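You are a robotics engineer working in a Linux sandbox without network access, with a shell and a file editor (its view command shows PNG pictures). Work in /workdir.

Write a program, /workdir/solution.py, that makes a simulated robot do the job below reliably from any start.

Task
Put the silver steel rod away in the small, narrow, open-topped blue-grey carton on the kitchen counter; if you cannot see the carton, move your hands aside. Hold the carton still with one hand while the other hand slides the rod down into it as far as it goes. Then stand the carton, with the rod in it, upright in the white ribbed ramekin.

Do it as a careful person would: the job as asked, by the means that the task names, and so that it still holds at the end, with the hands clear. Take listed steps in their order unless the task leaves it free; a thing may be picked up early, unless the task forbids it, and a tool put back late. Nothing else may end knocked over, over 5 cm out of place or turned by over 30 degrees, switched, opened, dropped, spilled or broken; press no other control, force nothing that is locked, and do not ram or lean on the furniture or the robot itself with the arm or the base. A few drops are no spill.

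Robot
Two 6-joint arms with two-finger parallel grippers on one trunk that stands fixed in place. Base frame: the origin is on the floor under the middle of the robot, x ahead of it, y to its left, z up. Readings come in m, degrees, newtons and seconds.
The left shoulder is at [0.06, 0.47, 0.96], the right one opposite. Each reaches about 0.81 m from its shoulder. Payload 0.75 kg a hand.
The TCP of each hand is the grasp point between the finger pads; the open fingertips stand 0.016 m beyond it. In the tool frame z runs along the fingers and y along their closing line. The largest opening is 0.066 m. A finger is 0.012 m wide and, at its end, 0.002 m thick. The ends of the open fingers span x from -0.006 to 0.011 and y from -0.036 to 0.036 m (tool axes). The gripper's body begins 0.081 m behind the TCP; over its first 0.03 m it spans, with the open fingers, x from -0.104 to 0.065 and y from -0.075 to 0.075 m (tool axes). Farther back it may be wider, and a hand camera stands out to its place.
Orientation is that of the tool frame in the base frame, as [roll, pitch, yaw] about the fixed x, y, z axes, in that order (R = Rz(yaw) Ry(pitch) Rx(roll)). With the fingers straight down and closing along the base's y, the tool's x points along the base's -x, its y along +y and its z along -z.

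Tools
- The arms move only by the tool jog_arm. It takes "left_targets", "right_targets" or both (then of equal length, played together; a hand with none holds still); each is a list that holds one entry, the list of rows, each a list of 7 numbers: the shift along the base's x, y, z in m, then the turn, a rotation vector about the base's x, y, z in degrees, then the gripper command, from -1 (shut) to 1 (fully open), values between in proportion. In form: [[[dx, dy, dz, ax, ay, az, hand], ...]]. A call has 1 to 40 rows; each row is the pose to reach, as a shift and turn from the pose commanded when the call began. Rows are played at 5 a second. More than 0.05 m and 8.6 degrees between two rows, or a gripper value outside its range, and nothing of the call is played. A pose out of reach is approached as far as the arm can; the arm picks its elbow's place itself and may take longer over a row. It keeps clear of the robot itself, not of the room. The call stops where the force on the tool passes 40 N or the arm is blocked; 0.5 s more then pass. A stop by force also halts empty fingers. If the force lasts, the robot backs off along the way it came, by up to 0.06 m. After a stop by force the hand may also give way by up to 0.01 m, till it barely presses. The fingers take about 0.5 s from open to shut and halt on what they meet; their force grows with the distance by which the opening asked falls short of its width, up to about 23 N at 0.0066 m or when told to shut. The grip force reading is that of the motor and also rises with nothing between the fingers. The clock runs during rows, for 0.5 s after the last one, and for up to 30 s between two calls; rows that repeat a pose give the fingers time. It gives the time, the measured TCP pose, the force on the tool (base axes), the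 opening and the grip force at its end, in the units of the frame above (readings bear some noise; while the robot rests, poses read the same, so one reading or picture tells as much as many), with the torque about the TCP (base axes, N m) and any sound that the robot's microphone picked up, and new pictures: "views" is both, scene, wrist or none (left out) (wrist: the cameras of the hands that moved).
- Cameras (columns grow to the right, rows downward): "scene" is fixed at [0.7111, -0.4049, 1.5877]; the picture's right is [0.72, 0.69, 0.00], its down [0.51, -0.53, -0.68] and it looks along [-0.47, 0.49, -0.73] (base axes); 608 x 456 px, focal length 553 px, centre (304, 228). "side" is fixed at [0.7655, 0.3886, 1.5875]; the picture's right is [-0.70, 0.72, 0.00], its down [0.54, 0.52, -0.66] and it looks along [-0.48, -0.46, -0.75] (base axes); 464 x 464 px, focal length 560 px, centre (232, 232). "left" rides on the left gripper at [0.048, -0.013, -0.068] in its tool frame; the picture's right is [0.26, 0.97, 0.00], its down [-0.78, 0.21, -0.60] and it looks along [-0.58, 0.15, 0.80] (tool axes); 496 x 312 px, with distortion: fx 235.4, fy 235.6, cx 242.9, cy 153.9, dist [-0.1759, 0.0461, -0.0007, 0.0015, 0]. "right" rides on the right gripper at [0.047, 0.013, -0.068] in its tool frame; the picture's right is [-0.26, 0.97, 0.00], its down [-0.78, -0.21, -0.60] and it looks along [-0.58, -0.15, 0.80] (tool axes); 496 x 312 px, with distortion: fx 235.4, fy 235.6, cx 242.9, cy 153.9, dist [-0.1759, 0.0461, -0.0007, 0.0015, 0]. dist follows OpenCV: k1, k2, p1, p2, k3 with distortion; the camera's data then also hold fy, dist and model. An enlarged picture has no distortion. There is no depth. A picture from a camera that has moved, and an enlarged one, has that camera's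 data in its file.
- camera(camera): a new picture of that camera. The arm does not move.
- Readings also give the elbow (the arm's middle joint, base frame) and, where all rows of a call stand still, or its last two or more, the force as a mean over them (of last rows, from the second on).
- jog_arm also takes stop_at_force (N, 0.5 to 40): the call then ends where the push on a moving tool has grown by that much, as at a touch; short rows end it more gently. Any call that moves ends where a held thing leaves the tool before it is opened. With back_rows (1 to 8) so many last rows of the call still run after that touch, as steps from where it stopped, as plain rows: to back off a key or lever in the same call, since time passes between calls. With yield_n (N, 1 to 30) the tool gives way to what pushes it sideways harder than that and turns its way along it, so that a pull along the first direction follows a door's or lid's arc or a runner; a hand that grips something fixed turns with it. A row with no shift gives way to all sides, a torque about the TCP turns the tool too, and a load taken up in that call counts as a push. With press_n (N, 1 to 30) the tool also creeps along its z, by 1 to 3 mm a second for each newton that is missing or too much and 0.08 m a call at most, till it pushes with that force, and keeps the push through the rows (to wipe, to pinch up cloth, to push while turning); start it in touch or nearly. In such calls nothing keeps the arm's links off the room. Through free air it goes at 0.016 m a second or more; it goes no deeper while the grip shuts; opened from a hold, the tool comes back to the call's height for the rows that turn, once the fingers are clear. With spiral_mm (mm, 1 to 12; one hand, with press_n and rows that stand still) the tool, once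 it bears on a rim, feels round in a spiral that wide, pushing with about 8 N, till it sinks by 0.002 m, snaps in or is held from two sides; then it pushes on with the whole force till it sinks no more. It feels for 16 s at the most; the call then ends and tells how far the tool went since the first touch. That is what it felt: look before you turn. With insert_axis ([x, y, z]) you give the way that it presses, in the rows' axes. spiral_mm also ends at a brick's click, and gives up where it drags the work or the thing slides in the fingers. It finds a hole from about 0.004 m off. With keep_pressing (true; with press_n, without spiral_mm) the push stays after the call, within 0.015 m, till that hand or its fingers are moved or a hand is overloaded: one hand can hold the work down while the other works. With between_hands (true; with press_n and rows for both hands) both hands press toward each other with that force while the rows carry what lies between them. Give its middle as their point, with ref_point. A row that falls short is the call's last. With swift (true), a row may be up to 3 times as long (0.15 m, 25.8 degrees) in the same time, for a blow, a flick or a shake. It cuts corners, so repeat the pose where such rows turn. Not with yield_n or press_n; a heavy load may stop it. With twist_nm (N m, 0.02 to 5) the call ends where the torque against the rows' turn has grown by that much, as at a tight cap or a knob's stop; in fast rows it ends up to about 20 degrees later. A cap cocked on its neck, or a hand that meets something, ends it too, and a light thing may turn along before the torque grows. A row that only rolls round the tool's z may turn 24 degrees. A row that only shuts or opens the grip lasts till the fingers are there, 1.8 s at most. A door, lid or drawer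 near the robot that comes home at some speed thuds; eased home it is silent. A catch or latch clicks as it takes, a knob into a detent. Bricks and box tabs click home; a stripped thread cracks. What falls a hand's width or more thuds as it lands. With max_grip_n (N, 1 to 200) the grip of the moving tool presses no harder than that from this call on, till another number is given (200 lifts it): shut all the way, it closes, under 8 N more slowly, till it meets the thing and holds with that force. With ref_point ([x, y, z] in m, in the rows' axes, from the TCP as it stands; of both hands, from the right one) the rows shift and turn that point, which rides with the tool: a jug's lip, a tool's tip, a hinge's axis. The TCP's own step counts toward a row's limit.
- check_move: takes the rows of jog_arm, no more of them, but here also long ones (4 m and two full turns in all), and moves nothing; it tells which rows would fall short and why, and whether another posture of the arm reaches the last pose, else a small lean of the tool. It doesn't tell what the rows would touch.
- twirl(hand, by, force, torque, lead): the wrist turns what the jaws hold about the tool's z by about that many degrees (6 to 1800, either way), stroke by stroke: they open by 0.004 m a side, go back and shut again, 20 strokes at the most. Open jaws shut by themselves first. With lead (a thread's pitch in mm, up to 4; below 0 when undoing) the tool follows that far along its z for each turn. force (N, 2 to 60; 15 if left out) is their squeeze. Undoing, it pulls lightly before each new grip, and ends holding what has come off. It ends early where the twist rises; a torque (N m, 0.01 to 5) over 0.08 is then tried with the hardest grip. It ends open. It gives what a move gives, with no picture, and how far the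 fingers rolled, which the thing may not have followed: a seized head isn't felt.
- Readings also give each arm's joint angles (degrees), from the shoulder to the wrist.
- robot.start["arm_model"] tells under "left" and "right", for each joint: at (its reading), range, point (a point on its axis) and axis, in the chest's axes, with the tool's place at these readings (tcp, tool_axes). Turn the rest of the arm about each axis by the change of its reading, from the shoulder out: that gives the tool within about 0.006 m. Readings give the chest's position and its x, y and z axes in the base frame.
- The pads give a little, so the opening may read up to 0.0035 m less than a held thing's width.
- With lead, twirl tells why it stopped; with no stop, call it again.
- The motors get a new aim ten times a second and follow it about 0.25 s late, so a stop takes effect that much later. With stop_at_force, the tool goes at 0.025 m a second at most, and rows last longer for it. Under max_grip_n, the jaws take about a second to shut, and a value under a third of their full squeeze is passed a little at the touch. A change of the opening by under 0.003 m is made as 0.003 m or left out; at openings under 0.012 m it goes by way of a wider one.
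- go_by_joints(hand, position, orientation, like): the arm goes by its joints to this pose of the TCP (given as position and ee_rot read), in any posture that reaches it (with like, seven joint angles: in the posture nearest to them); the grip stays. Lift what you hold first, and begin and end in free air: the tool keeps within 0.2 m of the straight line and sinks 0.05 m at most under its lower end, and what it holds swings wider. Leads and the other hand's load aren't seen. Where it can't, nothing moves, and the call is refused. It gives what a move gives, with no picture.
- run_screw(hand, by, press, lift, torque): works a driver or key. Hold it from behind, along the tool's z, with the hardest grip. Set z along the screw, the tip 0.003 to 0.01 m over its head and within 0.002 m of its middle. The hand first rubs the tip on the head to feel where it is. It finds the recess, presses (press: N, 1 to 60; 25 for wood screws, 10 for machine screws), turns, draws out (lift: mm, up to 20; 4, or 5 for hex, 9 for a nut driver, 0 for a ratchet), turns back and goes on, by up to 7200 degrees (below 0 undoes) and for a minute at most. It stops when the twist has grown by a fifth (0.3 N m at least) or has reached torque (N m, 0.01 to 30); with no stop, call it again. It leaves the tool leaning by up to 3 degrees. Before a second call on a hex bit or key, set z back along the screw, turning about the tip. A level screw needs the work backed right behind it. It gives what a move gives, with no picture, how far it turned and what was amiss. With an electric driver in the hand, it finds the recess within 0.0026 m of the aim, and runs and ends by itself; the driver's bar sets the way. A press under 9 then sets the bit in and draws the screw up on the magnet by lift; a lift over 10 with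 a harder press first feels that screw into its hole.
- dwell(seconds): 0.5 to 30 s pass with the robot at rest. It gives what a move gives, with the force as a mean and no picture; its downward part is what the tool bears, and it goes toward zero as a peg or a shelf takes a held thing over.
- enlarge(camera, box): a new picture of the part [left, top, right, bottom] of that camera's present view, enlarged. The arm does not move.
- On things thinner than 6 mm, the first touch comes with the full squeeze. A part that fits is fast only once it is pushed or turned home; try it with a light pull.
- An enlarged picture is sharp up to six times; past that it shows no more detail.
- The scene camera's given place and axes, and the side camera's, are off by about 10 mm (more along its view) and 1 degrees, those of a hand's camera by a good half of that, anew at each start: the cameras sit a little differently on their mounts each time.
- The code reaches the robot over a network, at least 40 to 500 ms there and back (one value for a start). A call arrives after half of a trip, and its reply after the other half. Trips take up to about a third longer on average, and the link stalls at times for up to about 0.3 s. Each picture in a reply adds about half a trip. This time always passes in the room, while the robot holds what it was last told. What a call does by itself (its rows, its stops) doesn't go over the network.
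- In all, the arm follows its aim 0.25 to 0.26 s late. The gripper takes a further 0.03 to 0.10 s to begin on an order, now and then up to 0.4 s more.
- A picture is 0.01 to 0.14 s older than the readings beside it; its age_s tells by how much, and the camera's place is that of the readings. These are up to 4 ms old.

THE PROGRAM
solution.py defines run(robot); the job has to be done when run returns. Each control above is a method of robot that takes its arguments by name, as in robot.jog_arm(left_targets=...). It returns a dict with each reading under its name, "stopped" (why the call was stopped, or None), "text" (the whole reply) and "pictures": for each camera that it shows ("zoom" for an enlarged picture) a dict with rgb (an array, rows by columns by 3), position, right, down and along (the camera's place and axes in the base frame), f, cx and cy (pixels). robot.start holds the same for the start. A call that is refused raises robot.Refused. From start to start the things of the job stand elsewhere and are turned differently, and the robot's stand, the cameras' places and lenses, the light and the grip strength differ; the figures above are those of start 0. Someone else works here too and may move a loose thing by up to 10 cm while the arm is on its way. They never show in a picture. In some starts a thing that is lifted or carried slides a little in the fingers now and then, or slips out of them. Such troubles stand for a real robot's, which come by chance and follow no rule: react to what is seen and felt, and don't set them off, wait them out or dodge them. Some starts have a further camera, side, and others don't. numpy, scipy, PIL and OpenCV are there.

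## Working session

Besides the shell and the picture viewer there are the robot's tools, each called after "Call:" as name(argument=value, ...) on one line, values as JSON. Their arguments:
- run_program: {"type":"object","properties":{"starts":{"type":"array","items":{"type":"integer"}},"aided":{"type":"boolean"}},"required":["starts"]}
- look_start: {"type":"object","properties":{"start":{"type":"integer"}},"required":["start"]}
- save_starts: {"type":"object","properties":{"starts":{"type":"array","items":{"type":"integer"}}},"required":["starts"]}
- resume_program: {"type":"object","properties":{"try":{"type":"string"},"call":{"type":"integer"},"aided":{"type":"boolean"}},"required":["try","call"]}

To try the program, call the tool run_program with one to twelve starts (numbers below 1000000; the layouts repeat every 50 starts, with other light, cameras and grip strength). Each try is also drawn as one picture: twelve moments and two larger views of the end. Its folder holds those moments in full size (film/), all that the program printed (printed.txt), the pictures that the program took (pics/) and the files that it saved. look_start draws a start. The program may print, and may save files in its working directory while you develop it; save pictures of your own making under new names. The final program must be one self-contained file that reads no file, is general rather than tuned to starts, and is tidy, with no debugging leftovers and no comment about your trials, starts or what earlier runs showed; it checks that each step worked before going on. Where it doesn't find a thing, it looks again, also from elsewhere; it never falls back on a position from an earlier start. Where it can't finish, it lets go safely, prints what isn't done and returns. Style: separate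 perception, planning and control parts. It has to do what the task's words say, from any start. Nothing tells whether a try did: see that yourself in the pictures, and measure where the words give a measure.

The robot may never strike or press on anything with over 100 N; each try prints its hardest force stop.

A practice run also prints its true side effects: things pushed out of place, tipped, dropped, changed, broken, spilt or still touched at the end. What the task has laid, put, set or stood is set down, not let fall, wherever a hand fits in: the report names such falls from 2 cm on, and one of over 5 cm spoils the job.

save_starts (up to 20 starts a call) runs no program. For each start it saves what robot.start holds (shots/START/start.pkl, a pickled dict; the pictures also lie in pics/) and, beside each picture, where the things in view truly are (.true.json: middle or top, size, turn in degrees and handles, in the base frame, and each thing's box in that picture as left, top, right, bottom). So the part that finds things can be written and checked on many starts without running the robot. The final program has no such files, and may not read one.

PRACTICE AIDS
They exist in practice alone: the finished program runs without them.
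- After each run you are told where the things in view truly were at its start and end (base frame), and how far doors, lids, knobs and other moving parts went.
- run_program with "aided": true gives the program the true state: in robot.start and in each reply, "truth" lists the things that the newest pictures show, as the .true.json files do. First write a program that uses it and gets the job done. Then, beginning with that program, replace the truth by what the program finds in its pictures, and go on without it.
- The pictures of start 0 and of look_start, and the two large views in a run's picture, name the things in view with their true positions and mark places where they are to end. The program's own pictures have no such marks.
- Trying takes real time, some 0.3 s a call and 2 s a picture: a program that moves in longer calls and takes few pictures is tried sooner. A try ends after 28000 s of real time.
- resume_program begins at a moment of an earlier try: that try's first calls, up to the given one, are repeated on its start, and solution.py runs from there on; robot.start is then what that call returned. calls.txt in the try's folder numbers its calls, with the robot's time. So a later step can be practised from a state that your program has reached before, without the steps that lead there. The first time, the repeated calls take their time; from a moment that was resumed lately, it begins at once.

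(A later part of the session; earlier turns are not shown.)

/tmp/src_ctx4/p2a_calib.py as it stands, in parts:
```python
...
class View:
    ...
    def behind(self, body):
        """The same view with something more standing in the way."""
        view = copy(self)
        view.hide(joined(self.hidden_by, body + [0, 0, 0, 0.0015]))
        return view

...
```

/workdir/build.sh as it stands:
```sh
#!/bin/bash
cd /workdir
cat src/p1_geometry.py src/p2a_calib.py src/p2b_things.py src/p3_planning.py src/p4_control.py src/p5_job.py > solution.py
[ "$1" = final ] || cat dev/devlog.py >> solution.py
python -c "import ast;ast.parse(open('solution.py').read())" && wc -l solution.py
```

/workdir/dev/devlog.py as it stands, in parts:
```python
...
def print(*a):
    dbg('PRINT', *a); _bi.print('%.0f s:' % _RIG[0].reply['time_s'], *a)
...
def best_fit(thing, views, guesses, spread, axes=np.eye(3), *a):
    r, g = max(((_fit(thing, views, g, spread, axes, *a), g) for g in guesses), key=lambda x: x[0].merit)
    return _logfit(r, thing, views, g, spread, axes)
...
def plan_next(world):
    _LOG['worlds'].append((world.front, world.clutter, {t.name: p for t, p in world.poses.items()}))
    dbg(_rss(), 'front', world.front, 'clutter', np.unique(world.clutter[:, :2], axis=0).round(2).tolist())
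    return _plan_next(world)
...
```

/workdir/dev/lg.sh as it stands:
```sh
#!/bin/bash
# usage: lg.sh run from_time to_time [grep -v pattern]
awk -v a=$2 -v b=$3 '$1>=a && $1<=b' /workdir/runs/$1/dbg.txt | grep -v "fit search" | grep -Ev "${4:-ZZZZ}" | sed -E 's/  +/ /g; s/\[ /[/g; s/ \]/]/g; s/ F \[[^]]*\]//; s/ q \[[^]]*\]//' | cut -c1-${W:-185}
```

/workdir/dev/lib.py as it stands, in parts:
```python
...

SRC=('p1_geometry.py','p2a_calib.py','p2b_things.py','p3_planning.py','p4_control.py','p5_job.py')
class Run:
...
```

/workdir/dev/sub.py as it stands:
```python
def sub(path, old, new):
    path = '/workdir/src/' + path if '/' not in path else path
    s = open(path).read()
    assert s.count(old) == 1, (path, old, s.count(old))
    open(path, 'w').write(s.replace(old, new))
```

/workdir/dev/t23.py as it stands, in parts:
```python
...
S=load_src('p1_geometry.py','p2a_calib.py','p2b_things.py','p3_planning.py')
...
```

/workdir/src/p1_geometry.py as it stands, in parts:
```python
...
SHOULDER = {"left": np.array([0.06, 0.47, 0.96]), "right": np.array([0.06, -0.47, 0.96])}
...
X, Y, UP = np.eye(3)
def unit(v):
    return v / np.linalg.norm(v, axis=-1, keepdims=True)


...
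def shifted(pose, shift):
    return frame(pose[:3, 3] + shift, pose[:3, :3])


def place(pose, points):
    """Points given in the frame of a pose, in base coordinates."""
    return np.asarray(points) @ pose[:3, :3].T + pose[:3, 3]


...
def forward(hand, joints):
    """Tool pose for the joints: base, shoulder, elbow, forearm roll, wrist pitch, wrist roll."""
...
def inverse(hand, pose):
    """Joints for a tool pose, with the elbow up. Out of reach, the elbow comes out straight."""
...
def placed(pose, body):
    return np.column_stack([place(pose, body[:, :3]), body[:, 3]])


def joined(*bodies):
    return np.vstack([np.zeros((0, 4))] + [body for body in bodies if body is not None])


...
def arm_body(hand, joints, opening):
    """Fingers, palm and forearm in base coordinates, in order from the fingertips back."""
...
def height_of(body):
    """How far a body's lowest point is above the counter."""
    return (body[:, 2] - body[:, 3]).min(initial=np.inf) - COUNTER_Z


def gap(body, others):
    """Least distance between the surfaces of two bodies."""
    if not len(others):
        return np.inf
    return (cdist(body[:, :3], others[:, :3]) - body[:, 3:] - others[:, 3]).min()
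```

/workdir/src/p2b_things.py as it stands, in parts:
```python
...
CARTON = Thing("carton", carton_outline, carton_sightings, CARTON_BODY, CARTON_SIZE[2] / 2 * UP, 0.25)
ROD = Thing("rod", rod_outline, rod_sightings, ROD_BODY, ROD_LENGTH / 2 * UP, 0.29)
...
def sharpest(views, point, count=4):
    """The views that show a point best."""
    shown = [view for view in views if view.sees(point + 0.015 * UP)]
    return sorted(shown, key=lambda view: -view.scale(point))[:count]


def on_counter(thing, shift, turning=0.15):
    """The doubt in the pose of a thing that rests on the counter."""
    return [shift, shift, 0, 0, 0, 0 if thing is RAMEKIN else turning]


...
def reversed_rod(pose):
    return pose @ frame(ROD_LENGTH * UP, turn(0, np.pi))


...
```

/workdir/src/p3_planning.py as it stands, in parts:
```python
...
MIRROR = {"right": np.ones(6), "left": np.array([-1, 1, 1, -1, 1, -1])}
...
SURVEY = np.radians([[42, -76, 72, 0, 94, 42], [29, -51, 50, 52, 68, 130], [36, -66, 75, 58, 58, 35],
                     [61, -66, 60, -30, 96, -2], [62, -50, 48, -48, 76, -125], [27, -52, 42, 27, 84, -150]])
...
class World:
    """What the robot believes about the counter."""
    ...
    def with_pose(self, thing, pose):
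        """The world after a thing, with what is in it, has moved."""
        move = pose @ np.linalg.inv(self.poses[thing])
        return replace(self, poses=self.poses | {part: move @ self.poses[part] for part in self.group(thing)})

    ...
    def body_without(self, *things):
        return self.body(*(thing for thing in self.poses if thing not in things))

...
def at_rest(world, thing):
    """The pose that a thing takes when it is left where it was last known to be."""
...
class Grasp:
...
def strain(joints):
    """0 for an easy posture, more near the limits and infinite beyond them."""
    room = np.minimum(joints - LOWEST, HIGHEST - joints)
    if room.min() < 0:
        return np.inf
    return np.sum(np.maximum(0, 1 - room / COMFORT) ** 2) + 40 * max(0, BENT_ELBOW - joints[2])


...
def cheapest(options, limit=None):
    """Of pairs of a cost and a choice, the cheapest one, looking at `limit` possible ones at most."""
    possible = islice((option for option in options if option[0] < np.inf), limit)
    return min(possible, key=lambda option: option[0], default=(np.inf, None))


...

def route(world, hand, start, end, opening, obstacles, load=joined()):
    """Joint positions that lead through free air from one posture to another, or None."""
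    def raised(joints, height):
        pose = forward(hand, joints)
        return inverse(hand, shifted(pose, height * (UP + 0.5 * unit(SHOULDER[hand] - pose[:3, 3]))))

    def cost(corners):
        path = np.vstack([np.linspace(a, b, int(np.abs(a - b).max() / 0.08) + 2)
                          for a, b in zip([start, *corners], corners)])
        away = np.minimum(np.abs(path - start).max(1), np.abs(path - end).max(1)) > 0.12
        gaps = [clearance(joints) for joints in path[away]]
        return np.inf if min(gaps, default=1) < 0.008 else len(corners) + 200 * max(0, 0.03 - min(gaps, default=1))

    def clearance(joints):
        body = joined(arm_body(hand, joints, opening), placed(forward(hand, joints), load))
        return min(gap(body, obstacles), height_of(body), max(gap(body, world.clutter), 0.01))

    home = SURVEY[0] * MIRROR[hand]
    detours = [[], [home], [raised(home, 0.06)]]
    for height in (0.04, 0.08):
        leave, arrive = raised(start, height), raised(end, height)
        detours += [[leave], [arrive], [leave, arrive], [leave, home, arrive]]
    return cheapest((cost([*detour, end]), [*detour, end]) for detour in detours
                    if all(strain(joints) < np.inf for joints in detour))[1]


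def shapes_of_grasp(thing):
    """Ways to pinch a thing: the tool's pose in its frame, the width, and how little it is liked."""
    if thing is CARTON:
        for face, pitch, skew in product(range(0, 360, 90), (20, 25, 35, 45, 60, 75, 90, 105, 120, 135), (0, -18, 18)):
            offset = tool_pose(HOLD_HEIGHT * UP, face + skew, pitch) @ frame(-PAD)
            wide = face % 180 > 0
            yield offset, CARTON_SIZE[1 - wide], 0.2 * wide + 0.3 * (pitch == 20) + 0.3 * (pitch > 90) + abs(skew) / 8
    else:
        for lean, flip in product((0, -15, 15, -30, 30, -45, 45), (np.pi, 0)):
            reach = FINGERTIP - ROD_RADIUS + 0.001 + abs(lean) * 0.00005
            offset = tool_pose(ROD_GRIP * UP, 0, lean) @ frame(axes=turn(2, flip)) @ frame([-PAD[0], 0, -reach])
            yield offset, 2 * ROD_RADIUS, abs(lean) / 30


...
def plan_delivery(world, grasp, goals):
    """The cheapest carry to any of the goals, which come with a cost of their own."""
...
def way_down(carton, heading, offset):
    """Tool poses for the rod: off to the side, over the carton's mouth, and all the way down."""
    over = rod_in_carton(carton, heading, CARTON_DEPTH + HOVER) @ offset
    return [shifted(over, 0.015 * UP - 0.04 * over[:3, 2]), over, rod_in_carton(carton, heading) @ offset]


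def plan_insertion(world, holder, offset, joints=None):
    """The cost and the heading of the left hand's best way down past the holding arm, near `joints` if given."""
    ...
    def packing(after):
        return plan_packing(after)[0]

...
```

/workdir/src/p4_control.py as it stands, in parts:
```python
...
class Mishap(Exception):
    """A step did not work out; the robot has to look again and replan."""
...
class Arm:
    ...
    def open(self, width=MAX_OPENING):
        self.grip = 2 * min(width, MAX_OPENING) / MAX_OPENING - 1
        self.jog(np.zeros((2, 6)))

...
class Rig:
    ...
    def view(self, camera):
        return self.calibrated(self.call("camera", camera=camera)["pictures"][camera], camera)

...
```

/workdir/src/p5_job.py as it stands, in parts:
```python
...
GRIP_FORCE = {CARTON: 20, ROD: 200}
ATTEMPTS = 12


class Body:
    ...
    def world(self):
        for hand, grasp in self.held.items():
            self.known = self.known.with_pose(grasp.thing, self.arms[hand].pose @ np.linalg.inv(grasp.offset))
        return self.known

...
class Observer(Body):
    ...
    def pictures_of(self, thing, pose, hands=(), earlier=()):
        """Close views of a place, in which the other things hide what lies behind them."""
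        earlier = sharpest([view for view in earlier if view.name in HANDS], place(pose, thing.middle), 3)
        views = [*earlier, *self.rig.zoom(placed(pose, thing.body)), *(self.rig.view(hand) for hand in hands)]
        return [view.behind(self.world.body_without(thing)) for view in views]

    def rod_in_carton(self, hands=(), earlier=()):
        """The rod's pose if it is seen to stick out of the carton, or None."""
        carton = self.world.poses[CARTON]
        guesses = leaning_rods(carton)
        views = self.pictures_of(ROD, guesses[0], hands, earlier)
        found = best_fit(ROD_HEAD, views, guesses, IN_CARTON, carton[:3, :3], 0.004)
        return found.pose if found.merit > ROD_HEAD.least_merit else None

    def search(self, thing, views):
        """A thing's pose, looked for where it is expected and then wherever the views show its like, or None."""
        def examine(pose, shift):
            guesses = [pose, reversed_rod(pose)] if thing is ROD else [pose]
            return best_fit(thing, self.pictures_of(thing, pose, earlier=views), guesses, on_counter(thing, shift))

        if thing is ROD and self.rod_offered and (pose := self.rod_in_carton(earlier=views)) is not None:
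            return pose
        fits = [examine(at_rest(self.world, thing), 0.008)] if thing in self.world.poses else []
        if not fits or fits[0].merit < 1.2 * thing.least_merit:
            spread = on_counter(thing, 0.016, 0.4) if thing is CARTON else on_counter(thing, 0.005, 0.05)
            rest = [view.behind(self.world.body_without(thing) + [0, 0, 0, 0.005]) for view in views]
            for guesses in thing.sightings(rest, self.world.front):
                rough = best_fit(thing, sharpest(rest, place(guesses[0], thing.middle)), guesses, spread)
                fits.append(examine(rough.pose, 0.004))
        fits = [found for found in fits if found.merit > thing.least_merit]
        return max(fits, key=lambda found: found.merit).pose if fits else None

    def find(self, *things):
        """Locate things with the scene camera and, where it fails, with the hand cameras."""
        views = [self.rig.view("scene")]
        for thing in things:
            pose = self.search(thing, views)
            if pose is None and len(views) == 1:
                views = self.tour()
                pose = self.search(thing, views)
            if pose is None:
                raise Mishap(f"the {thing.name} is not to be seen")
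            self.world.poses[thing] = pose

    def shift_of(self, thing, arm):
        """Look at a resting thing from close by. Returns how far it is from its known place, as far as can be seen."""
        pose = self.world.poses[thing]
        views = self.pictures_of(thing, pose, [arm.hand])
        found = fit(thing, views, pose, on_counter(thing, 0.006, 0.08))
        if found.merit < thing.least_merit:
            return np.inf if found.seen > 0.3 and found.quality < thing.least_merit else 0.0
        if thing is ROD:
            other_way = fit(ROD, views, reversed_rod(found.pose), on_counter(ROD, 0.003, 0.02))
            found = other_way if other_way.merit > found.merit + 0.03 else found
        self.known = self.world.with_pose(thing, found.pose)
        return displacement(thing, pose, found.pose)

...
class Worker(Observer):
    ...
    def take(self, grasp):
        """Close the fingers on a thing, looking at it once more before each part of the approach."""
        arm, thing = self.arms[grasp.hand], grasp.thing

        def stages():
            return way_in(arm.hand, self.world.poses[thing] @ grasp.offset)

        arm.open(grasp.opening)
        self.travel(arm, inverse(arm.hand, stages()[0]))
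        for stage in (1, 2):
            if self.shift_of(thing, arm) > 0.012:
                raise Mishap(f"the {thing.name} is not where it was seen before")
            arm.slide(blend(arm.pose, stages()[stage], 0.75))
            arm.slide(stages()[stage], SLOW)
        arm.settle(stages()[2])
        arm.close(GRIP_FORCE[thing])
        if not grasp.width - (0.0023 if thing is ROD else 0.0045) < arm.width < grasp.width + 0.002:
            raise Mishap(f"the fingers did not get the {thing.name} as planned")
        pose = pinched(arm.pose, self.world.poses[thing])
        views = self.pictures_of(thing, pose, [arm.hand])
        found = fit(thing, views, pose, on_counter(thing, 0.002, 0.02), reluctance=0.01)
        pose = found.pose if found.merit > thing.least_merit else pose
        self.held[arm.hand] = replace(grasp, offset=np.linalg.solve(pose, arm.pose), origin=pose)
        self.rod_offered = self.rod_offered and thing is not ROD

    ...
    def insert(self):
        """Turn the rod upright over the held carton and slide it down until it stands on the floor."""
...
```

```bash
cd /workdir && python - <<'EOF'
import sys; sys.path.insert(0,'dev')
from sub import sub
p='p5_job.py'
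s=open('src/p5_job.py').read()
a=s.index('    def search(self'); b=s.index('    def find(self')
s=s[:a]+'''    def search(self, thing, views):
        """A thing's pose, looked for where it is expected and then wherever the views show its like, or None."""
        def examine(guesses, shift):
            closer = self.pictures_of(thing, guesses[0], earlier=views)
            return best_fit(thing, closer, guesses, on_counter(thing, shift))

        if thing is ROD and self.rod_offered and (pose := self.rod_in_carton(earlier=views)) is not None:
            return pose
        best, bar = None, thing.least_merit
        if thing in self.world.poses and (found := examine([at_rest(self.world, thing)], 0.008)).merit > bar:
            best, bar = found.pose, found.merit + CLEAR_LEAD
        if bar < 1.3 * thing.least_merit:
            spread = on_counter(thing, 0.016, 0.4) if thing is CARTON else on_counter(thing, 0.005, 0.05)
            rest = [view.behind(self.world.body_without(thing) + [0, 0, 0, 0.005]) for view in views]
            for guesses in thing.sightings(rest, self.world.front):
                pose = best_fit(thing, sharpest(rest, place(guesses[0], thing.middle)), guesses, spread).pose
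                if (found := examine([pose, reversed_rod(pose)] if thing is ROD else [pose], 0.004)).merit > bar:
                    best, bar = found.pose, found.merit
        return best

'''+s[b:]
open('src/p5_job.py','w').write(s)
sub(p,"other_way.merit > found.merit + 0.03 else","other_way.merit > found.merit + CLEAR_LEAD else")
sub(p,"ATTEMPTS = 12\n","CLEAR_LEAD = 0.03  # in merit, by which a new fit has to beat what was known before\nATTEMPTS = 12\n")
sub(p,'''        if not grasp.width - (0.0023 if thing is ROD else 0.0045) < arm.width < grasp.width + 0.002:
''','''        if thing is ROD and 0.005 < arm.width < grasp.width - 0.0023:
            self.world.poses[ROD] = reversed_rod(self.world.poses[ROD])
            raise Mishap("the fingers have closed on the rod's thin end")
        if not grasp.width - 0.0045 < arm.width < grasp.width + 0.002:
''')
EOF
cat dev/t23.py | head -30
cat > dev/t42.py <<'EOF'
# the rod's way from the counter to the carton
import sys; sys.path.insert(0,'dev')
from t23 import *
def packing_state(w):
    for k in range(4):
        r=S.plan_next(w)
        if r[0]=='pack': return w,r[1]
        g=r[1][0]; c,p=S.plan_delivery(w,g,r[1][1]); w=w.with_pose(g.thing,p[0])
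if __name__=='__main__':
  st={}
  for s in range(40):
    st[s]=packing_state(world(s))
    w,(hold,pick)=st[s]
    holder=S.arm_body('right',S.inverse('right',w.poses[S.CARTON]@hold.offset),hold.width)
    t0=S.shifted(w.poses[S.ROD]@pick.offset,.03*S.UP); q0=S.inverse('left',t0)
    c,h=S.plan_insertion(w,holder,pick.offset,q0); q1=S.inverse('left',S.way_down(w.poses[S.CARTON],h,pick.offset)[0])
    load=S.placed(np.linalg.inv(pick.offset),S.ROD_BODY)
    path=S.route(w,'left',q0,q1,.011,S.joined(w.body_without(S.ROD),holder),load)
    Q=np.vstack([np.linspace(a,b,30) for a,b in zip([q0,*path],path)]); M=np.array([S.placed(S.forward('left',q),load)[:,:3].mean(0) for q in Q])
    print(s,'h',h,'legs',len(path),'edge %.0f top %.0f len %.0f'%(1000*(M[:,0].min()-w.front),1000*(M[:,2].max()-.89),1000*np.linalg.norm(np.diff(M,axis=0),axis=1).sum()),np.degrees(q0).round(),np.degrees(q1).round(),flush=True)
  pickle.dump({s:(w.front,w.clutter,{t.name:p for t,p in w.poses.items()},hold.offset,hold.width,pick.offset) for s,(w,(hold,pick)) in st.items()},open('dev/packing.pkl','wb'))
EOF
python dev/t42.py
```

```text
import sys,json; sys.path.insert(0,'dev')
from lib import *
S=load_src('p1_geometry.py','p2a_calib.py','p2b_things.py','p3_planning.py')
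def world(s):
    T={}
    for f in glob.glob(f'shots/{s}/pics/*.true.json'):
        for t in json.load(open(f))['things']: T.setdefault(t['name'],t)
    P=true_poses(S,T); rod=T['eyelet setter']['centre']; P[S.ROD]=S.lying_rod(rod,np.pi)
    b=[rod[0]+.31,rod[1]-.6]
    return S.World(rod[0]-.08,S.balls([*b,.92,.04],[*b,1.04,.04],4),P)
if __name__=='__main__':
  for s in range(40):
    w=world(s); t=time.time(); c,p=S.plan_packing(w); t1=time.time()-t
    G=S.grasps(w,S.CARTON)
    d=lambda g:'%s h%.0f p%.0f c%.1f'%(g.hand[0],S.heading_of(np.cross((w.poses[g.thing]@g.offset)[:3,1],S.UP)),np.degrees(np.arcsin(-g.offset[2,2])),g.cost)
    print(s,w.poses[S.CARTON][:2,3],w.poses[S.RAMEKIN][:2,3],'pack %.1f'%c,d(p[0]) if p else '','| %d'%len(G),d(G[0]) if G else None,'t %.1f %.1f'%(t1,time.time()-t-t1))
  for q in S.SURVEY: b=S.arm_body('right',q,.066); print((b[:,2]-b[:,3]).min(),S.forward('right',q)[:3,3])
0 h -105 legs 1 edge 64 top 157 len 237 [-28. -55.  69.  -0.  76. -28.] [-19. -40.  56. -91.  87. 105.]
1 h -105 legs 1 edge 58 top 157 len 238 [-33. -50.  60.  -0.  79. -33.] [-24. -38.  52. -92.  81. 104.]
2 h -105 legs 1 edge 76 top 157 len 269 [-41. -65.  84.  -0.  71. -41.] [-25. -40.  56. -93.  81. 106.]
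3 h -105 legs 1 edge 60 top 157 len 212 [-37. -58.  74.  -0.  74. -37.] [-19. -47.  67. -91.  87. 110.]
4 h -105 legs 1 edge 66 top 157 len 258 [-31. -63.  81.  -0.  71. -31.] [-22. -45.  64. -92.  83. 109.]
5 h -105 legs 1 edge 64 top 157 len 239 [-31. -63.  81.  -0.  71. -31.] [-19. -47.  67. -91.  87. 110.]
6 h -105 legs 1 edge 76 top 157 len 265 [-31. -63.  81.  -0.  71. -31.] [-21. -39.  53. -91.  84. 104.]
7 h -105 legs 1 edge 76 top 157 len 265 [-31. -63.  81.  -0.  71. -31.] [-21. -39.  53. -91.  84. 104.]
8 h -105 legs 1 edge 74 top 157 len 236 [-41. -65.  84.  -0.  71. -41.] [-18. -45.  64. -91.  87. 109.]
9 h -105 legs 1 edge 64 top 157 len 239 [-31. -63.  81.  -0.  71. -31.] [-19. -47.  67. -91.  87. 110.]
10 h -105 legs 1 edge 60 top 157 len 218 [-41. -52.  64.  -0.  78. -41.] [-25. -42.  59. -93.  80. 107.]
11 h -120 legs 2 edge 15 top 176 len 337 [-35. -70.  92.  -0.  68. -35.] [-25. -56.  82. -88.  94. 117.]
12 h -105 legs 1 edge 58 top 157 len 238 [-33. -50.  60.  -0.  79. -33.] [-24. -38.  52. -92.  81. 104.]
13 h -105 legs 1 edge 73 top 157 len 236 [-37. -58.  74.  -0.  74. -37.] [-21. -39.  53. -91.  84. 104.]
14 h -105 legs 1 edge 61 top 157 len 250 [-28. -55.  69.  -0.  76. -28.] [-21. -41.  57. -92.  84. 106.]
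15 h -120 legs 1 edge 74 top 157 len 257 [-41. -65.  84.  -0.  71. -41.] [-29. -35.  46. -90.  91. 101.]
16 h -105 legs 1 edge 62 top 157 len 228 [-37. -58.  74.  -0.  74. -37.] [-22. -45.  64. -92.  83. 109.]
17 h -105 legs 1 edge 66 top 157 len 241 [-41. -65.  84.  -0.  71. -41.] [-23. -48.  70. -93.  83. 112.]
18 h -105 legs 1 edge 77 top 157 len 255 [-35. -70.  92.  -0.  68. -35.] [-16. -45.  64. -90.  89. 109.]
19 h -120 legs 2 edge 30 top 157 len 273 [-37. -58.  74.  -0.  74. -37.] [-21. -44.  62. -87.  99. 108.]
20 h -105 legs 1 edge 72 top 157 len 276 [-37. -58.  74.  -0.  74. -37.] [-29. -36.  47. -93.  76. 102.]
21 h -105 legs 1 edge 62 top 157 len 228 [-37. -58.  74.  -0.  74. -37.] [-22. -45.  64. -92.  83. 109.]
22 h -105 legs 1 edge 76 top 157 len 262 [-35. -70.  92.  -0.  68. -35.] [-18. -45.  64. -91.  87. 109.]
23 h -105 legs 1 edge 70 top 157 len 209 [-41. -52.  64.  -0.  78. -41.] [-21. -39.  53. -91.  84. 104.]
24 h -105 legs 1 edge 79 top 157 len 251 [-37. -58.  74.  -0.  74. -37.] [-21. -32.  40. -91.  85.  98.]
25 h -105 legs 2 edge 43 top 176 len 408 [-46. -59.  75.  -0.  74. -46.] [-18. -45.  64. -91.  87. 109.]
26 h -105 legs 1 edge 73 top 157 len 256 [-41. -65.  84.  -0.  71. -41.] [-23. -43.  61. -93.  82. 108.]
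27 h -105 legs 1 edge 66 top 157 len 241 [-41. -65.  84.  -0.  71. -41.] [-23. -48.  70. -93.  83. 112.]
28 h -105 legs 2 edge -8 top 176 len 437 [-41. -52.  64.  -0.  78. -41.] [-22. -45.  64. -92.  83. 109.]
29 h -105 legs 1 edge 60 top 157 len 218 [-41. -52.  64.  -0.  78. -41.] [-25. -42.  59. -93.  80. 107.]
30 h -120 legs 2 edge 45 top 176 len 388 [-46. -59.  75.  -0.  74. -46.] [-20. -36.  47. -88. 100. 102.]
31 h -30 legs 2 edge 22 top 176 len 472 [-46. -59.  75.  -0.  74. -46.] [ -83.  -73.  108.  113.   61. -131.]
32 h -120 legs 1 edge 66 top 157 len 239 [-28. -55.  69.  -0.  76. -28.] [-22. -32.  40. -89.  98.  98.]
33 h -105 legs 1 edge 58 top 157 len 231 [-28. -55.  69.  -0.  76. -28.] [-18. -43.  60. -91.  87. 107.]
34 h -105 legs 1 edge 73 top 157 len 236 [-37. -58.  74.  -0.  74. -37.] [-21. -39.  53. -91.  84. 104.]
35 h -105 legs 2 edge -8 top 176 len 437 [-41. -52.  64.  -0.  78. -41.] [-22. -45.  64. -92.  83. 109.]
36 h -105 legs 1 edge 55 top 157 len 212 [-33. -50.  60.  -0.  79. -33.] [-20. -42.  58. -91.  85. 106.]
37 h -105 legs 1 edge 65 top 157 len 270 [-28. -55.  69.  -0.  76. -28.] [-24. -38.  52. -92.  81. 104.]
38 h -120 legs 2 edge 40 top 157 len 273 [-33. -50.  60.  -0.  79. -33.] [-19. -31.  38. -89. 101.  97.]
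39 h -105 legs 1 edge 73 top 157 len 236 [-37. -58.  74.  -0.  74. -37.] [-21. -39.  53. -91.  84. 104.]
```

```bash
cd /workdir && python - <<'EOF'
s=open('src/p3_planning.py').read()
a=s.index('def route('); b=s.index('def shapes_of_grasp')
s=s[:a]+'''def route(world, hand, start, end, opening, obstacles, load=joined()):
    """Joint positions that lead through free air from one posture to another, or None. A load stays over the counter."""
    def moved(joints, shift):
        return inverse(hand, shifted(forward(hand, joints), shift))

    def raised(joints, height):
        return moved(joints, height * (UP + 0.5 * unit(SHOULDER[hand] - forward(hand, joints)[:3, 3])))

    def cost(corners):
        path = np.vstack([np.linspace(a, b, int(np.abs(a - b).max() / 0.08) + 2)
                          for a, b in zip([start, *corners], corners)])
        away = np.minimum(np.abs(path - start).max(1), np.abs(path - end).max(1)) > 0.12
        least, inmost = 1.0, np.inf
        for joints in path[away]:
            held = placed(forward(hand, joints), load)
            body = joined(arm_body(hand, joints, opening), held)
            least = min(least, gap(body, obstacles), height_of(body), max(gap(body, world.clutter), 0.01))
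            inmost = min(inmost, held[:, 0].mean() if len(held) else np.inf)
            if least < 0.008:
                return np.inf
        return len(corners) + 200 * max(0, 0.03 - least) + 40 * max(0, world.front + 0.07 - inmost)

    home, halfway = SURVEY[0] * MIRROR[hand], (start + end) / 2
    detours = [[], [home], [raised(home, 0.06)]]
    for height in (0.04, 0.08):
        leave, arrive = raised(start, height), raised(end, height)
        detours += [[moved(halfway, height * way)] for way in (UP, X, Y, -Y, UP + X, UP + Y, UP - Y)]
        detours += [[leave], [arrive], [leave, arrive], [leave, home, arrive]]
    return cheapest((cost([*detour, end]), [*detour, end]) for detour in detours
                    if all(strain(joints) < np.inf for joints in detour))[1]


'''+s[b:]
open('src/p3_planning.py','w').write(s)
EOF
cat > dev/t43.py <<'EOF'
import sys; sys.path.insert(0,'dev')
from t23 import *
P=pickle.load(open('dev/packing.pkl','rb')); TH={t.name:t for t in (S.CARTON,S.ROD,S.RAMEKIN)}
for s,(front,clutter,poses,ho,hw,po) in P.items():
    w=S.World(front,clutter,{TH[k]:v for k,v in poses.items()})
    holder=S.arm_body('right',S.inverse('right',w.poses[S.CARTON]@ho),hw)
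    t0=S.shifted(w.poses[S.ROD]@po,.03*S.UP); q0=S.inverse('left',t0)
    c,h=S.plan_insertion(w,holder,po,q0); q1=S.inverse('left',S.way_down(w.poses[S.CARTON],h,po)[0])
    load=S.placed(np.linalg.inv(po),S.ROD_BODY); t=time.time()
    path=S.route(w,'left',q0,q1,.011,S.joined(w.body_without(S.ROD),holder),load); t=time.time()-t
    Q=np.vstack([np.linspace(a,b,30) for a,b in zip([q0,*path],path)]); M=np.array([S.placed(S.forward('left',q),load)[:,:3].mean(0) for q in Q])
    if len(path)>1 or s<2: print(s,'h',h,'legs',len(path),'edge %.0f top %.0f len %.0f'%(1000*(M[:,0].min()-w.front),1000*(M[:,2].max()-.89),1000*np.linalg.norm(np.diff(M,axis=0),axis=1).sum()),'t%.2f'%t,flush=True)
EOF
python dev/t43.py
```

```text
0 h -105 legs 2 edge 80 top 157 len 214 t0.14
1 h -105 legs 2 edge 80 top 157 len 213 t0.13
3 h -105 legs 2 edge 79 top 157 len 185 t0.14
5 h -105 legs 2 edge 80 top 157 len 215 t0.14
9 h -105 legs 2 edge 80 top 157 len 215 t0.12
10 h -105 legs 2 edge 79 top 157 len 192 t0.14
11 h -120 legs 2 edge 80 top 157 len 231 t0.13
12 h -105 legs 2 edge 80 top 157 len 213 t0.11
14 h -105 legs 2 edge 80 top 157 len 227 t0.12
16 h -105 legs 2 edge 80 top 157 len 203 t0.13
17 h -105 legs 2 edge 80 top 157 len 218 t0.14
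19 h -120 legs 2 edge 77 top 157 len 167 t0.12
21 h -105 legs 2 edge 80 top 157 len 203 t0.13
25 h -105 legs 2 edge 74 top 157 len 220 t0.14
27 h -105 legs 2 edge 80 top 157 len 218 t0.16
28 h -105 legs 2 edge 63 top 157 len 223 t0.15
29 h -105 legs 2 edge 79 top 157 len 192 t0.15
30 h -120 legs 2 edge 76 top 157 len 209 t0.13
31 h -30 legs 2 edge 22 top 160 len 374 t0.10
33 h -105 legs 2 edge 80 top 157 len 205 t0.14
35 h -105 legs 2 edge 63 top 157 len 223 t0.16
36 h -105 legs 2 edge 79 top 157 len 185 t0.13
38 h -120 legs 2 edge 80 top 157 len 174 t0.11
```

```bash
cd /workdir && ./build.sh
```

```text
1723 solution.py
```

Call:
run_program(starts=[22,26,27,28,29,30,31,32], aided=true)

```text
start 22: the program ran to its end; ended at 387 s after 181 calls; force stops 0; side effects: none; picture: runs/017_start22/film.png
truly, at the start (base frame, m): eyelet setter middle [0.34, 0.25, 0.895], turned -90.0 degrees; open eyelet setter carton middle [0.493, 0.166, 0.925], turned -175.0 degrees; eyelet setters carton top [0.493, 0.166, 0.894], turned -175.0 degrees; ramekin middle [0.414, -0.148, 0.913], turned -72.0 degrees
truly, at the end (base frame, m): eyelet setter middle [0.418, -0.142, 0.962], turned 151.0 degrees; open eyelet setter carton middle [0.413, -0.147, 0.933], turned 61.0 degrees; eyelet setters carton top [0.413, -0.147, 0.902], turned 61.0 degrees; ramekin middle [0.414, -0.148, 0.913], turned -72.0 degrees; tea towel middle [0.518, -0.7, 0.893], its own corners [[0.404, -0.867, 0.891], [0.409, -0.865, 0.893], [0.408, -0.858, 0.894], [0.408, -0.854, 0.896]], 27% lying open
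384 s: The rod is in the carton, and the carton stands in the ramekin.

start 26: the program ran to its end; ended at 296 s after 139 calls; force stops 0; side effects: none; picture: runs/017_start26/film.png
truly, at the start (base frame, m): eyelet setter middle [0.34, 0.2, 0.895], turned -90.0 degrees; open eyelet setter carton middle [0.461, 0.026, 0.925], turned -1.0 degrees; eyelet setters carton top [0.461, 0.026, 0.894], turned -1.0 degrees; ramekin middle [0.306, -0.157, 0.913], turned 163.0 degrees
truly, at the end (base frame, m): eyelet setter middle [0.304, -0.163, 0.962], turned -128.0 degrees; open eyelet setter carton middle [0.306, -0.156, 0.933], turned 59.0 degrees; eyelet setters carton top [0.306, -0.155, 0.902], turned 59.0 degrees; ramekin middle [0.306, -0.157, 0.913], turned 163.0 degrees; tea towel middle [0.518, -0.75, 0.893], its own corners [[0.404, -0.917, 0.891], [0.409, -0.915, 0.893], [0.408, -0.908, 0.894], [0.408, -0.904, 0.896]], 27% lying open
294 s: The rod is in the carton, and the carton stands in the ramekin.

start 27: the program ran to its end; ended at 347 s after 174 calls; force stops 0; side effects: none; picture: runs/017_start27/film.png
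truly, at the start (base frame, m): eyelet setter middle [0.34, 0.2, 0.895], turned -90.0 degrees; open eyelet setter carton middle [0.356, 0.15, 0.925], turned 18.0 degrees; eyelet setters carton top [0.356, 0.15, 0.894], turned 18.0 degrees; ramekin middle [0.55, -0.232, 0.913], turned -175.0 degrees
truly, at the end (base frame, m): eyelet setter middle [0.546, -0.24, 0.961], turned 172.0 degrees; open eyelet setter carton middle [0.549, -0.235, 0.933], turned 83.0 degrees; eyelet setters carton top [0.549, -0.235, 0.902], turned 83.0 degrees; ramekin middle [0.55, -0.232, 0.913], turned -175.0 degrees; tea towel middle [0.518, -0.75, 0.893], its own corners [[0.404, -0.917, 0.891], [0.409, -0.915, 0.893], [0.408, -0.908, 0.894], [0.408, -0.904, 0.896]], 27% lying open
346 s: The rod is in the carton, and the carton stands in the ramekin.

start 28: the program ran to its end; ended at 370 s after 181 calls; force stops 0; side effects: none; picture: runs/017_start28/film.png
truly, at the start (base frame, m): eyelet setter middle [0.39, 0.15, 0.895], turned -90.0 degrees; open eyelet setter carton middle [0.375, 0.045, 0.925], turned 151.0 degrees; eyelet setters carton top [0.375, 0.045, 0.894], turned 151.0 degrees; ramekin middle [0.344, -0.26, 0.913], turned 54.0 degrees
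truly, at the end (base frame, m): eyelet setter middle [0.345, -0.254, 0.962], turned 162.0 degrees; open eyelet setter carton middle [0.343, -0.261, 0.933], turned 95.0 degrees; eyelet setters carton top [0.343, -0.261, 0.902], turned 95.0 degrees; ramekin middle [0.344, -0.26, 0.913], turned 54.0 degrees
368 s: The rod is in the carton, and the carton stands in the ramekin.

start 29: the program ran to its end; ended at 461 s after 220 calls; force stops 0; side effects: none; picture: runs/017_start29/film.png
truly, at the start (base frame, m): eyelet setter middle [0.39, 0.15, 0.895], turned -90.0 degrees; open eyelet setter carton middle [0.627, 0.066, 0.925], turned -169.0 degrees; eyelet setters carton top [0.627, 0.066, 0.894], turned -169.0 degrees; ramekin middle [0.367, -0.261, 0.913], turned -64.0 degrees
truly, at the end (base frame, m): eyelet setter middle [0.369, -0.254, 0.962], turned 141.0 degrees; open eyelet setter carton middle [0.366, -0.26, 0.933], turned 84.0 degrees; eyelet setters carton top [0.366, -0.26, 0.902], turned 84.0 degrees; ramekin middle [0.367, -0.261, 0.913], turned -64.0 degrees
251 s: Trouble: the rod is not where it was seen before.
458 s: The rod is in the carton, and the carton stands in the ramekin.

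start 30: the program ran to its end; ended at 501 s after 273 calls; force stops 0; side effects: none; picture: runs/017_start30/film.png
truly, at the start (base frame, m): eyelet setter middle [0.34, 0.15, 0.895], turned -90.0 degrees; open eyelet setter carton middle [0.444, 0.066, 0.925], turned 156.0 degrees; eyelet setters carton top [0.444, 0.066, 0.894], turned 156.0 degrees; ramekin middle [0.479, -0.142, 0.913], turned 20.0 degrees
truly, at the end (base frame, m): eyelet setter middle [0.481, -0.14, 0.962], turned -133.0 degrees; open eyelet setter carton middle [0.477, -0.146, 0.933], turned 73.0 degrees; eyelet setters carton top [0.477, -0.146, 0.902], turned 73.0 degrees; ramekin middle [0.479, -0.142, 0.913], turned 20.0 degrees; tea towel middle [0.518, -0.8, 0.893], its own corners [[0.404, -0.967, 0.891], [0.409, -0.965, 0.893], [0.408, -0.959, 0.894], [0.408, -0.954, 0.896]], 27% lying open
162 s: Trouble: the fingers did not get the rod as planned.
315 s: Trouble: the left arm was stopped: stopped in row 6 (left hand): the held thing left the tool; the commanded pose is now the measured one.
499 s: The rod is in the carton, and the carton stands in the ramekin.

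start 31: the program ran to its end; ended at 493 s after 242 calls; force stops 0; side effects: none; picture: runs/017_start31/film.png
truly, at the start (base frame, m): eyelet setter middle [0.34, 0.15, 0.895], turned -90.0 degrees; open eyelet setter carton middle [0.317, 0.011, 0.925], turned -55.0 degrees; eyelet setters carton top [0.317, 0.011, 0.894], turned -55.0 degrees; ramekin middle [0.552, -0.146, 0.913], turned -137.0 degrees
truly, at the end (base frame, m): eyelet setter middle [0.556, -0.146, 0.96], turned -160.0 degrees; open eyelet setter carton middle [0.551, -0.146, 0.933], turned 1.0 degrees; eyelet setters carton top [0.551, -0.146, 0.902], turned 1.0 degrees; ramekin middle [0.552, -0.146, 0.913], turned -137.0 degrees; tea towel middle [0.518, -0.8, 0.893], its own corners [[0.404, -0.967, 0.891], [0.409, -0.965, 0.893], [0.408, -0.959, 0.894], [0.408, -0.954, 0.896]], 27% lying open
179 s: Trouble: the left arm was stopped: stopped in row 7 (left hand): the held thing left the tool; the commanded pose is now the measured one.
330 s: Trouble: the right arm was stopped: stopped in row 6 (right hand): the held thing left the tool; the commanded pose is now the measured one.
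385 s: Trouble: the right arm was stopped: stopped in row 8 (right hand): the held thing left the tool; the commanded pose is now the measured one.
491 s: The rod is in the carton, and the carton stands in the ramekin.

start 32: the program ran to its end; ended at 455 s after 222 calls; force stops 0; side effects: none; picture: runs/017_start32/film.png
truly, at the start (base frame, m): eyelet setter middle [0.44, 0.25, 0.895], turned -90.0 degrees; open eyelet setter carton middle [0.641, 0.15, 0.925], turned 65.0 degrees; eyelet setters carton top [0.641, 0.15, 0.894], turned 65.0 degrees; ramekin middle [0.431, -0.07, 0.913], turned -155.0 degrees
truly, at the end (base frame, m): eyelet setter middle [0.431, -0.063, 0.962], turned 90.0 degrees; open eyelet setter carton middle [0.43, -0.07, 0.933], turned 107.0 degrees; eyelet setters carton top [0.43, -0.07, 0.902], turned 107.0 degrees; ramekin middle [0.431, -0.07, 0.913], turned -155.0 degrees
242 s: Trouble: the rod is not where it was seen before.
453 s: The rod is in the carton, and the carton stands in the ramekin.
```

```bash
cd /workdir; f() { W=200 dev/lg.sh $1 $2 $3 | grep -Ev " #[0-9]+ (left|right) at" | head -${4:-30}; echo; }; f 017_start30 148 200 14; f 017_start30 296 345 14; f 017_start31 160 215 12;  f 017_start31 315 420 50; f 017_start29 240 252 6; f 017_start32 232 243 6
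```

```text
 150.2 fit shift_of rod [30, 31] q 0.58 seen 0.62 m 0.39 mid [0.34 0.1482 0.8955] z [-1. 0.017 -0.] yaw -1 d [-1.6 0.6 0.] [0. 0. -0.1] TRUE [-0. -2. 0.] -90.0 90
 150.2 fit shift_of rod [30, 31] q 0.39 seen 0.66 m 0.27 mid [0.3459 0.1482 0.8955] z [0.998 -0.063 0.] yaw -4 d [5.9 -0. 0.] [0. 0. -2.7] TRUE [6. -2. 0.] -90.0 90
 155.1 fit shift_of rod [32, 33] q 0.31 seen 0.39 m 0.17 mid [0.3241 0.1291 0.8955] z [-0.992 0.128 -0.] yaw -7 d [-15.9 -19.2 0.] [-0. 0. -6.4] TRUE [-81. 4. -1.] 89.0 90
 160.2 > close #68 left 
 161.6 < close None 0.0
 161.6 PRINT Trouble: the fingers did not get the rod as planned.
 161.6 > withdraw #69 
 161.6 > let_go #69 left
 173.3 > put_back #74 right
 173.3 > let_go #74 right
 187.7 > find #79 ramekin carton rod
 187.7 fit examine ramekin [35] q 0.47 seen 1.00 m 0.36 mid [0.4777 -0.1447 0.913] z [0. 0. 1.] yaw 0 d [0. -0. 0.] [0. 0. 0.] TRUE [-1. -3. -0.] 20.0 0
 187.7 fit examine carton [36] q 0.51 seen 1.00 m 0.40 mid [0.4467 0.0639 0.925] z [0. 0. 1.] yaw -24 d [0.6 -0.8 0.] [0. 0. 1.1] TRUE [1. -2. 0.] 155.0 0
 187.7 fit examine rod [37] q 0.19 seen 1.00 m 0.14 mid [0.3318 0.1269 0.8955] z [-0.97 0.243 0.] yaw 166 d [-8.2 -21.4 0.] [-0. 0. -13.1] TRUE [-73. 3. 0.] 93.0 90

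 300.3 fit shift_of rod [68, 69] q 0.57 seen 0.59 m 0.38 mid [0.4059 0.122 0.8955] z [-0.999 -0.043 0.] yaw -178 d [-0.2 0.2 0.] [0. -0. -0.8] TRUE [1. -2. 0.] 93.0 90
 300.3 fit shift_of rod [68, 69] q 0.46 seen 0.59 m 0.30 mid [0.4066 0.1222 0.8955] z [0.997 0.079 -0.] yaw -175 d [0.8 0.2 0.] [-0. 0. 2.1] TRUE [2. -2. 0.] 93.0 90
 305.6 > close #155 left 
 307.1 < close None 0.0097
 307.1 fit take rod [70, 71] q 0.41 seen 0.44 m 0.24 mid [0.4064 0.1214 0.8955] z [-0.999 -0.048 0.] yaw 93 d [0.6 -0.2 0.] [-0. -0. 0.4] TRUE [1. -3. 1.] 93.0 90
 307.1 > insert #158 
 309.9 fit slip_in rod [72, 73] q 0.29 seen 1.04 m 0.23 mid [0.4072 0.1211 0.9221] z [-0.999 -0.041 0.002] yaw -168 d [-1.1 -0.1 -0.] [0.2 -0. 0.] TRUE [2. -3. 0.] 93.0 90
 309.9 fit slip_in rod [72, 73] q 0.30 seen 1.05 m 0.24 mid [0.407 0.1211 0.9228] z [-0.999 -0.045 0.008] yaw 166 d [-1. -0.1 3.5] [0. -8.2 -0.2] TRUE [2. -3. 1.] 93.0 90
 314.7 STOPPED time_s: 314.7 | left_position: [0.4204, 0.14, 0.9742] | left_ee_rot: [179.6, -2.6, -179.7] | left_ft_force: [-2.2, 1.0, -0.3] | left_ft_torque: [0.03, -0.12, -0.01] | left_gripper_width
 314.7 SOUND heard: thud
 314.7 PRINT Trouble: the left arm was stopped: stopped in row 6 (left hand): the held thing left the tool; the commanded pose is now the measured one.
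 314.7 > withdraw #162 
 314.7 > let_go #162 left
 321.9 > put_back #165 right

 163.2 fit shift_of rod [32, 33] q 0.56 seen 1.57 m 0.47 mid [0.3373 0.1523 0.8955] z [-1. -0.001 0.] yaw -180 d [-0.2 -0.1 0.] [0. 0. -0.1] TRUE [-3. 2. 0.] -90.0 90
 163.2 fit shift_of rod [32, 33] q 0.45 seen 1.57 m 0.38 mid [0.3377 0.1522 0.8955] z [0.999 0.049 -0.] yaw -177 d [0.4 -0.1 0.] [-0. -0. 2.7] TRUE [-2. 2. 0.] -90.0 90
 168.6 > close #68 left 
 170.1 < close None 0.0096
 170.1 fit take rod [34, 35] q 0.45 seen 1.26 m 0.37 mid [0.3373 0.1523 0.8955] z [-1. -0.002 -0.] yaw 90 d [-0. 0.3 0.] [0. 0. -0.] TRUE [-3. 2. -1.] -90.0 90
 170.1 > insert #71 
 173.2 fit slip_in rod [36, 37] q 0.41 seen 1.29 m 0.33 mid [0.3393 0.1513 0.9248] z [-1. -0.002 -0.001] yaw 48 d [-0.2 -0.3 -0.3] [0.2 0.1 0.] TRUE [-3. 2. -0.] -90.0 90
 173.2 fit slip_in rod [36, 37] q 0.41 seen 1.30 m 0.33 mid [0.3393 0.1513 0.925] z [-1. -0.004 0.002] yaw -110 d [-0.3 -0.3 3.7] [0.6 -8.3 -0.1] TRUE [-3. 2. 0.] -90.0 90
 178.7 STOPPED time_s: 178.7 | left_position: [0.3743, 0.1848, 0.9752] | left_ee_rot: [171.2, 16.4, 177.3] | left_ft_force: [-0.6, -0.1, -0.1] | left_ft_torque: [-0.07, -0.03, -0.01] | left_gripper_wi
 178.7 SOUND heard: thud
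 178.7 PRINT Trouble: the left arm was stopped: stopped in row 7 (left hand): the held thing left the tool; the commanded pose is now the measured one.
 178.7 > withdraw #75 

 324.8 fit rod_in_carton rod [68, 69] q 0.50 seen 0.76 m 0.36 mid [0.317 0.0166 0.9543] z [-0.035 0.065 -0.997] yaw -55 d [-1.6 0.2 0.2] [-4. 1.6 0.] TRUE [-3. 5. 0.] 85.0 180
 324.8 > carry #153 right ramekin
 324.8 fit shift_of ramekin [70, 71] q 0.44 seen 1.00 m 0.34 mid [0.5499 -0.1424 0.913] z [0. 0. 1.] yaw 0 d [-0.1 0.1 0.] [0. 0. 0.] TRUE [-2. 4. -0.] -137.0 0
 330.2 STOPPED time_s: 330.2 | left_position: [0.2759, 0.4538, 1.1462] | left_ee_rot: [179.3, 1.1, 175.2] | left_ft_force: [0.2, -1.0, 2.0] | left_ft_torque: [0.11, 0.18, 0.08] | left_gripper_width: 0
 330.2 PRINT Trouble: the right arm was stopped: stopped in row 6 (right hand): the held thing left the tool; the commanded pose is now the measured one.
 330.2 > withdraw #156 
 330.2 > let_go #156 left
 330.2 > let_go #156 right
 346.2 > find #161 ramekin carton rod
 346.2 fit examine ramekin [73] q 0.44 seen 1.00 m 0.34 mid [0.55 -0.1424 0.913] z [0. 0. 1.] yaw 0 d [0. -0. 0.] [0. 0. 0.] TRUE [-2. 4. -0.] -137.0 0
 346.2 fit examine carton [74] q 0.63 seen 0.89 m 0.47 mid [0.3122 0.0187 0.925] z [0. 0. 1.] yaw 126 d [-4.7 2.5 0.] [0. 0. 1.1] TRUE [-2. 3. 0.] -53.0 0
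 346.2 fit rod_in_carton rod [75] q 0.54 seen 1.00 m 0.41 mid [0.3165 0.0197 0.9514] z [-0.096 0.133 -0.986] yaw -53 d [-2.5 -2.5 -2.1] [-3.6 -2.5 -0.] TRUE [-4. 8. -3.] 91.0 174
 346.2 rss 284 front 0.25 clutter [[0.63, -0.48], [0.63, -0.45], [0.66, -0.48], [0.66, -0.45], [0.66, -0.42], [0.69, -0.48]]
 346.2 > deliver #165 right carton p35 w22 c0.0
 346.2 > take #165 right carton p35 w22 c0.0
 361.7 fit shift_of carton [76, 77] q 0.50 seen 0.92 m 0.38 mid [0.3122 0.0182 0.925] z [0. 0. 1.] yaw 127 d [0. -0.5 0.] [0. 0. 0.3] TRUE [-2. 2. 0.] -53.0 0
 367.1 fit shift_of carton [78, 79] q 0.48 seen 1.26 m 0.39 mid [0.312 0.0188 0.925] z [0. 0. 1.] yaw 127 d [-0.2 0.6 0.] [0. 0. 0.4] TRUE [-2. 3. 0.] -53.0 0
 378.1 > close #178 right 
 380.4 < close None 0.0208
 380.4 fit take carton [80, 81] q 0.51 seen 0.94 m 0.38 mid [0.3112 0.0204 0.925] z [-0.002 -0.002 1.] yaw 127 d [-0.9 1.6 0.] [-0. -0. 0.4] TRUE [-3. 4. 0.] -53.0 0
 380.4 > carry #181 right ramekin
 380.4 fit shift_of ramekin [82, 83] q 0.44 seen 1.00 m 0.34 mid [0.5501 -0.1425 0.913] z [0. 0. 1.] yaw 0 d [0.1 -0. 0.] [0. 0. 0.] TRUE [-2. 4. -0.] -137.0 0
 385.3 STOPPED time_s: 385.3 | left_position: [0.2759, 0.4539, 1.1458] | left_ee_rot: [179.4, 1.1, 175.2] | left_ft_force: [-0.3, 0.4, -0.6] | left_ft_torque: [0.03, 0.03, 0.01] | left_gripper_width: 
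 385.3 SOUND heard: thud
 385.3 PRINT Trouble: the right arm was stopped: stopped in row 8 (right hand): the held thing left the tool; the commanded pose is now the measured one.
 385.3 > withdraw #184 
 385.3 > let_go #184 left
 385.3 > let_go #184 right
 401.1 > find #189 ramekin carton rod
 401.1 fit examine ramekin [85] q 0.45 seen 1.00 m 0.34 mid [0.55 -0.1424 0.913] z [0. 0. 1.] yaw 0 d [-0.1 0. 0.] [0. 0. 0.] TRUE [-2. 4. -0.] -137.0 0
 401.1 fit examine carton [86] q 0.18 seen 1.00 m 0.14 mid [0.3142 0.0028 0.925] z [0. 0. 1.] yaw 135 d [0.7 -19.8 0.] [0. 0. 7.6] TRUE [13. -26. 19.] 127.0 90
 401.1 fit examine carton [87] q 0.56 seen 0.90 m 0.42 mid [0.2992 0.0315 0.906] z [0.7 -0.714 0.] yaw -46 d [0.8 -0.6 0.] [-0. 0. 1.] TRUE [-2. 2. -0.] 127.0 90
 401.1 fit examine carton [88] q 0.56 seen 0.90 m 0.42 mid [0.2991 0.0317 0.906] z [0.697 -0.717 0.] yaw -46 d [0.6 -0.3 0.] [-0. -0. 0.9] TRUE [-2. 3. -0.] 127.0 90
 401.1 fit examine carton [89] q 0.11 seen 0.51 m 0.07 mid [0.5349 -0.1132 0.906] z [0.88 0.475 0.] yaw 28 d [-1.1 4.6 0.] [-0. 0. -7.4] TRUE [234. -142. -0.] 127.0 90
 401.1 fit rod_in_carton rod [90] q 0.54 seen 0.79 m 0.39 mid [0.3344 -0.0081 0.9068] z [-0.653 0.756 -0.047] yaw 136 d [-0.8 1.4 -1.7] [-2.1 -2.7 -0.] TRUE [2. -4. 10.] 40.0 89
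 401.1 rss 284 front 0.25 clutter [[0.63, -0.48], [0.63, -0.45], [0.66, -0.48], [0.66, -0.45], [0.66, -0.42], [0.69, -0.48]]
 401.1 > deliver #196 right carton p35 w22 c0.0
 401.1 > take #196 right carton p35 w22 c0.0

 245.7 fit shift_of rod [44, 45] q 0.52 seen 1.29 m 0.42 mid [0.397 0.15 0.8955] z [-1. 0.003 0.] yaw 180 d [0.2 -0. 0.] [-0. 0. -0.3] TRUE [7. -0. 0.] -90.0 90
 245.7 fit shift_of rod [44, 45] q 0.40 seen 1.33 m 0.33 mid [0.3966 0.1497 0.8955] z [0.999 0.054 -0.] yaw -177 d [-0.4 -0.2 0.] [-0. -0. 3.3] TRUE [7. -0. 0.] -90.0 90
 251.2 fit shift_of rod [46, 47] q 0.16 seen 1.24 m 0.13 mid [0.3809 0.1579 0.8955] z [-1. -0.007 0.] yaw -180 d [-16.1 7.9 0.] [0. 0. 0.6] TRUE [1. 73. -1.] -63.0 90
 251.2 PRINT Trouble: the rod is not where it was seen before.
 251.2 > withdraw #108 
 251.2 > let_go #108 left

 236.5 fit shift_of rod [44, 45] q 0.52 seen 1.69 m 0.44 mid [0.4381 0.2569 0.8955] z [-1. -0.009 0.] yaw -179 d [0. 0.4 0.] [0. -0. -0.2] TRUE [-2. 7. 0.] -90.0 90
 236.5 fit shift_of rod [44, 45] q 0.43 seen 1.68 m 0.37 mid [0.4369 0.2584 0.8955] z [1. 0.025 -0.] yaw -179 d [-1.2 1.5 0.] [-0. 0. 0.9] TRUE [-3. 8. 0.] -90.0 90
 242.1 fit shift_of rod [46, 47] q 0.13 seen 1.48 m 0.11 mid [0.4204 0.2479 0.8955] z [-0.978 0.209 0.] yaw 168 d [-17.7 -9. 0.] [-0. -0. -12.6] TRUE [-56. 97. -1.] -46.0 90
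 242.1 PRINT Trouble: the rod is not where it was seen before.
 242.1 > withdraw #109 
 242.1 > let_go #109 left
```

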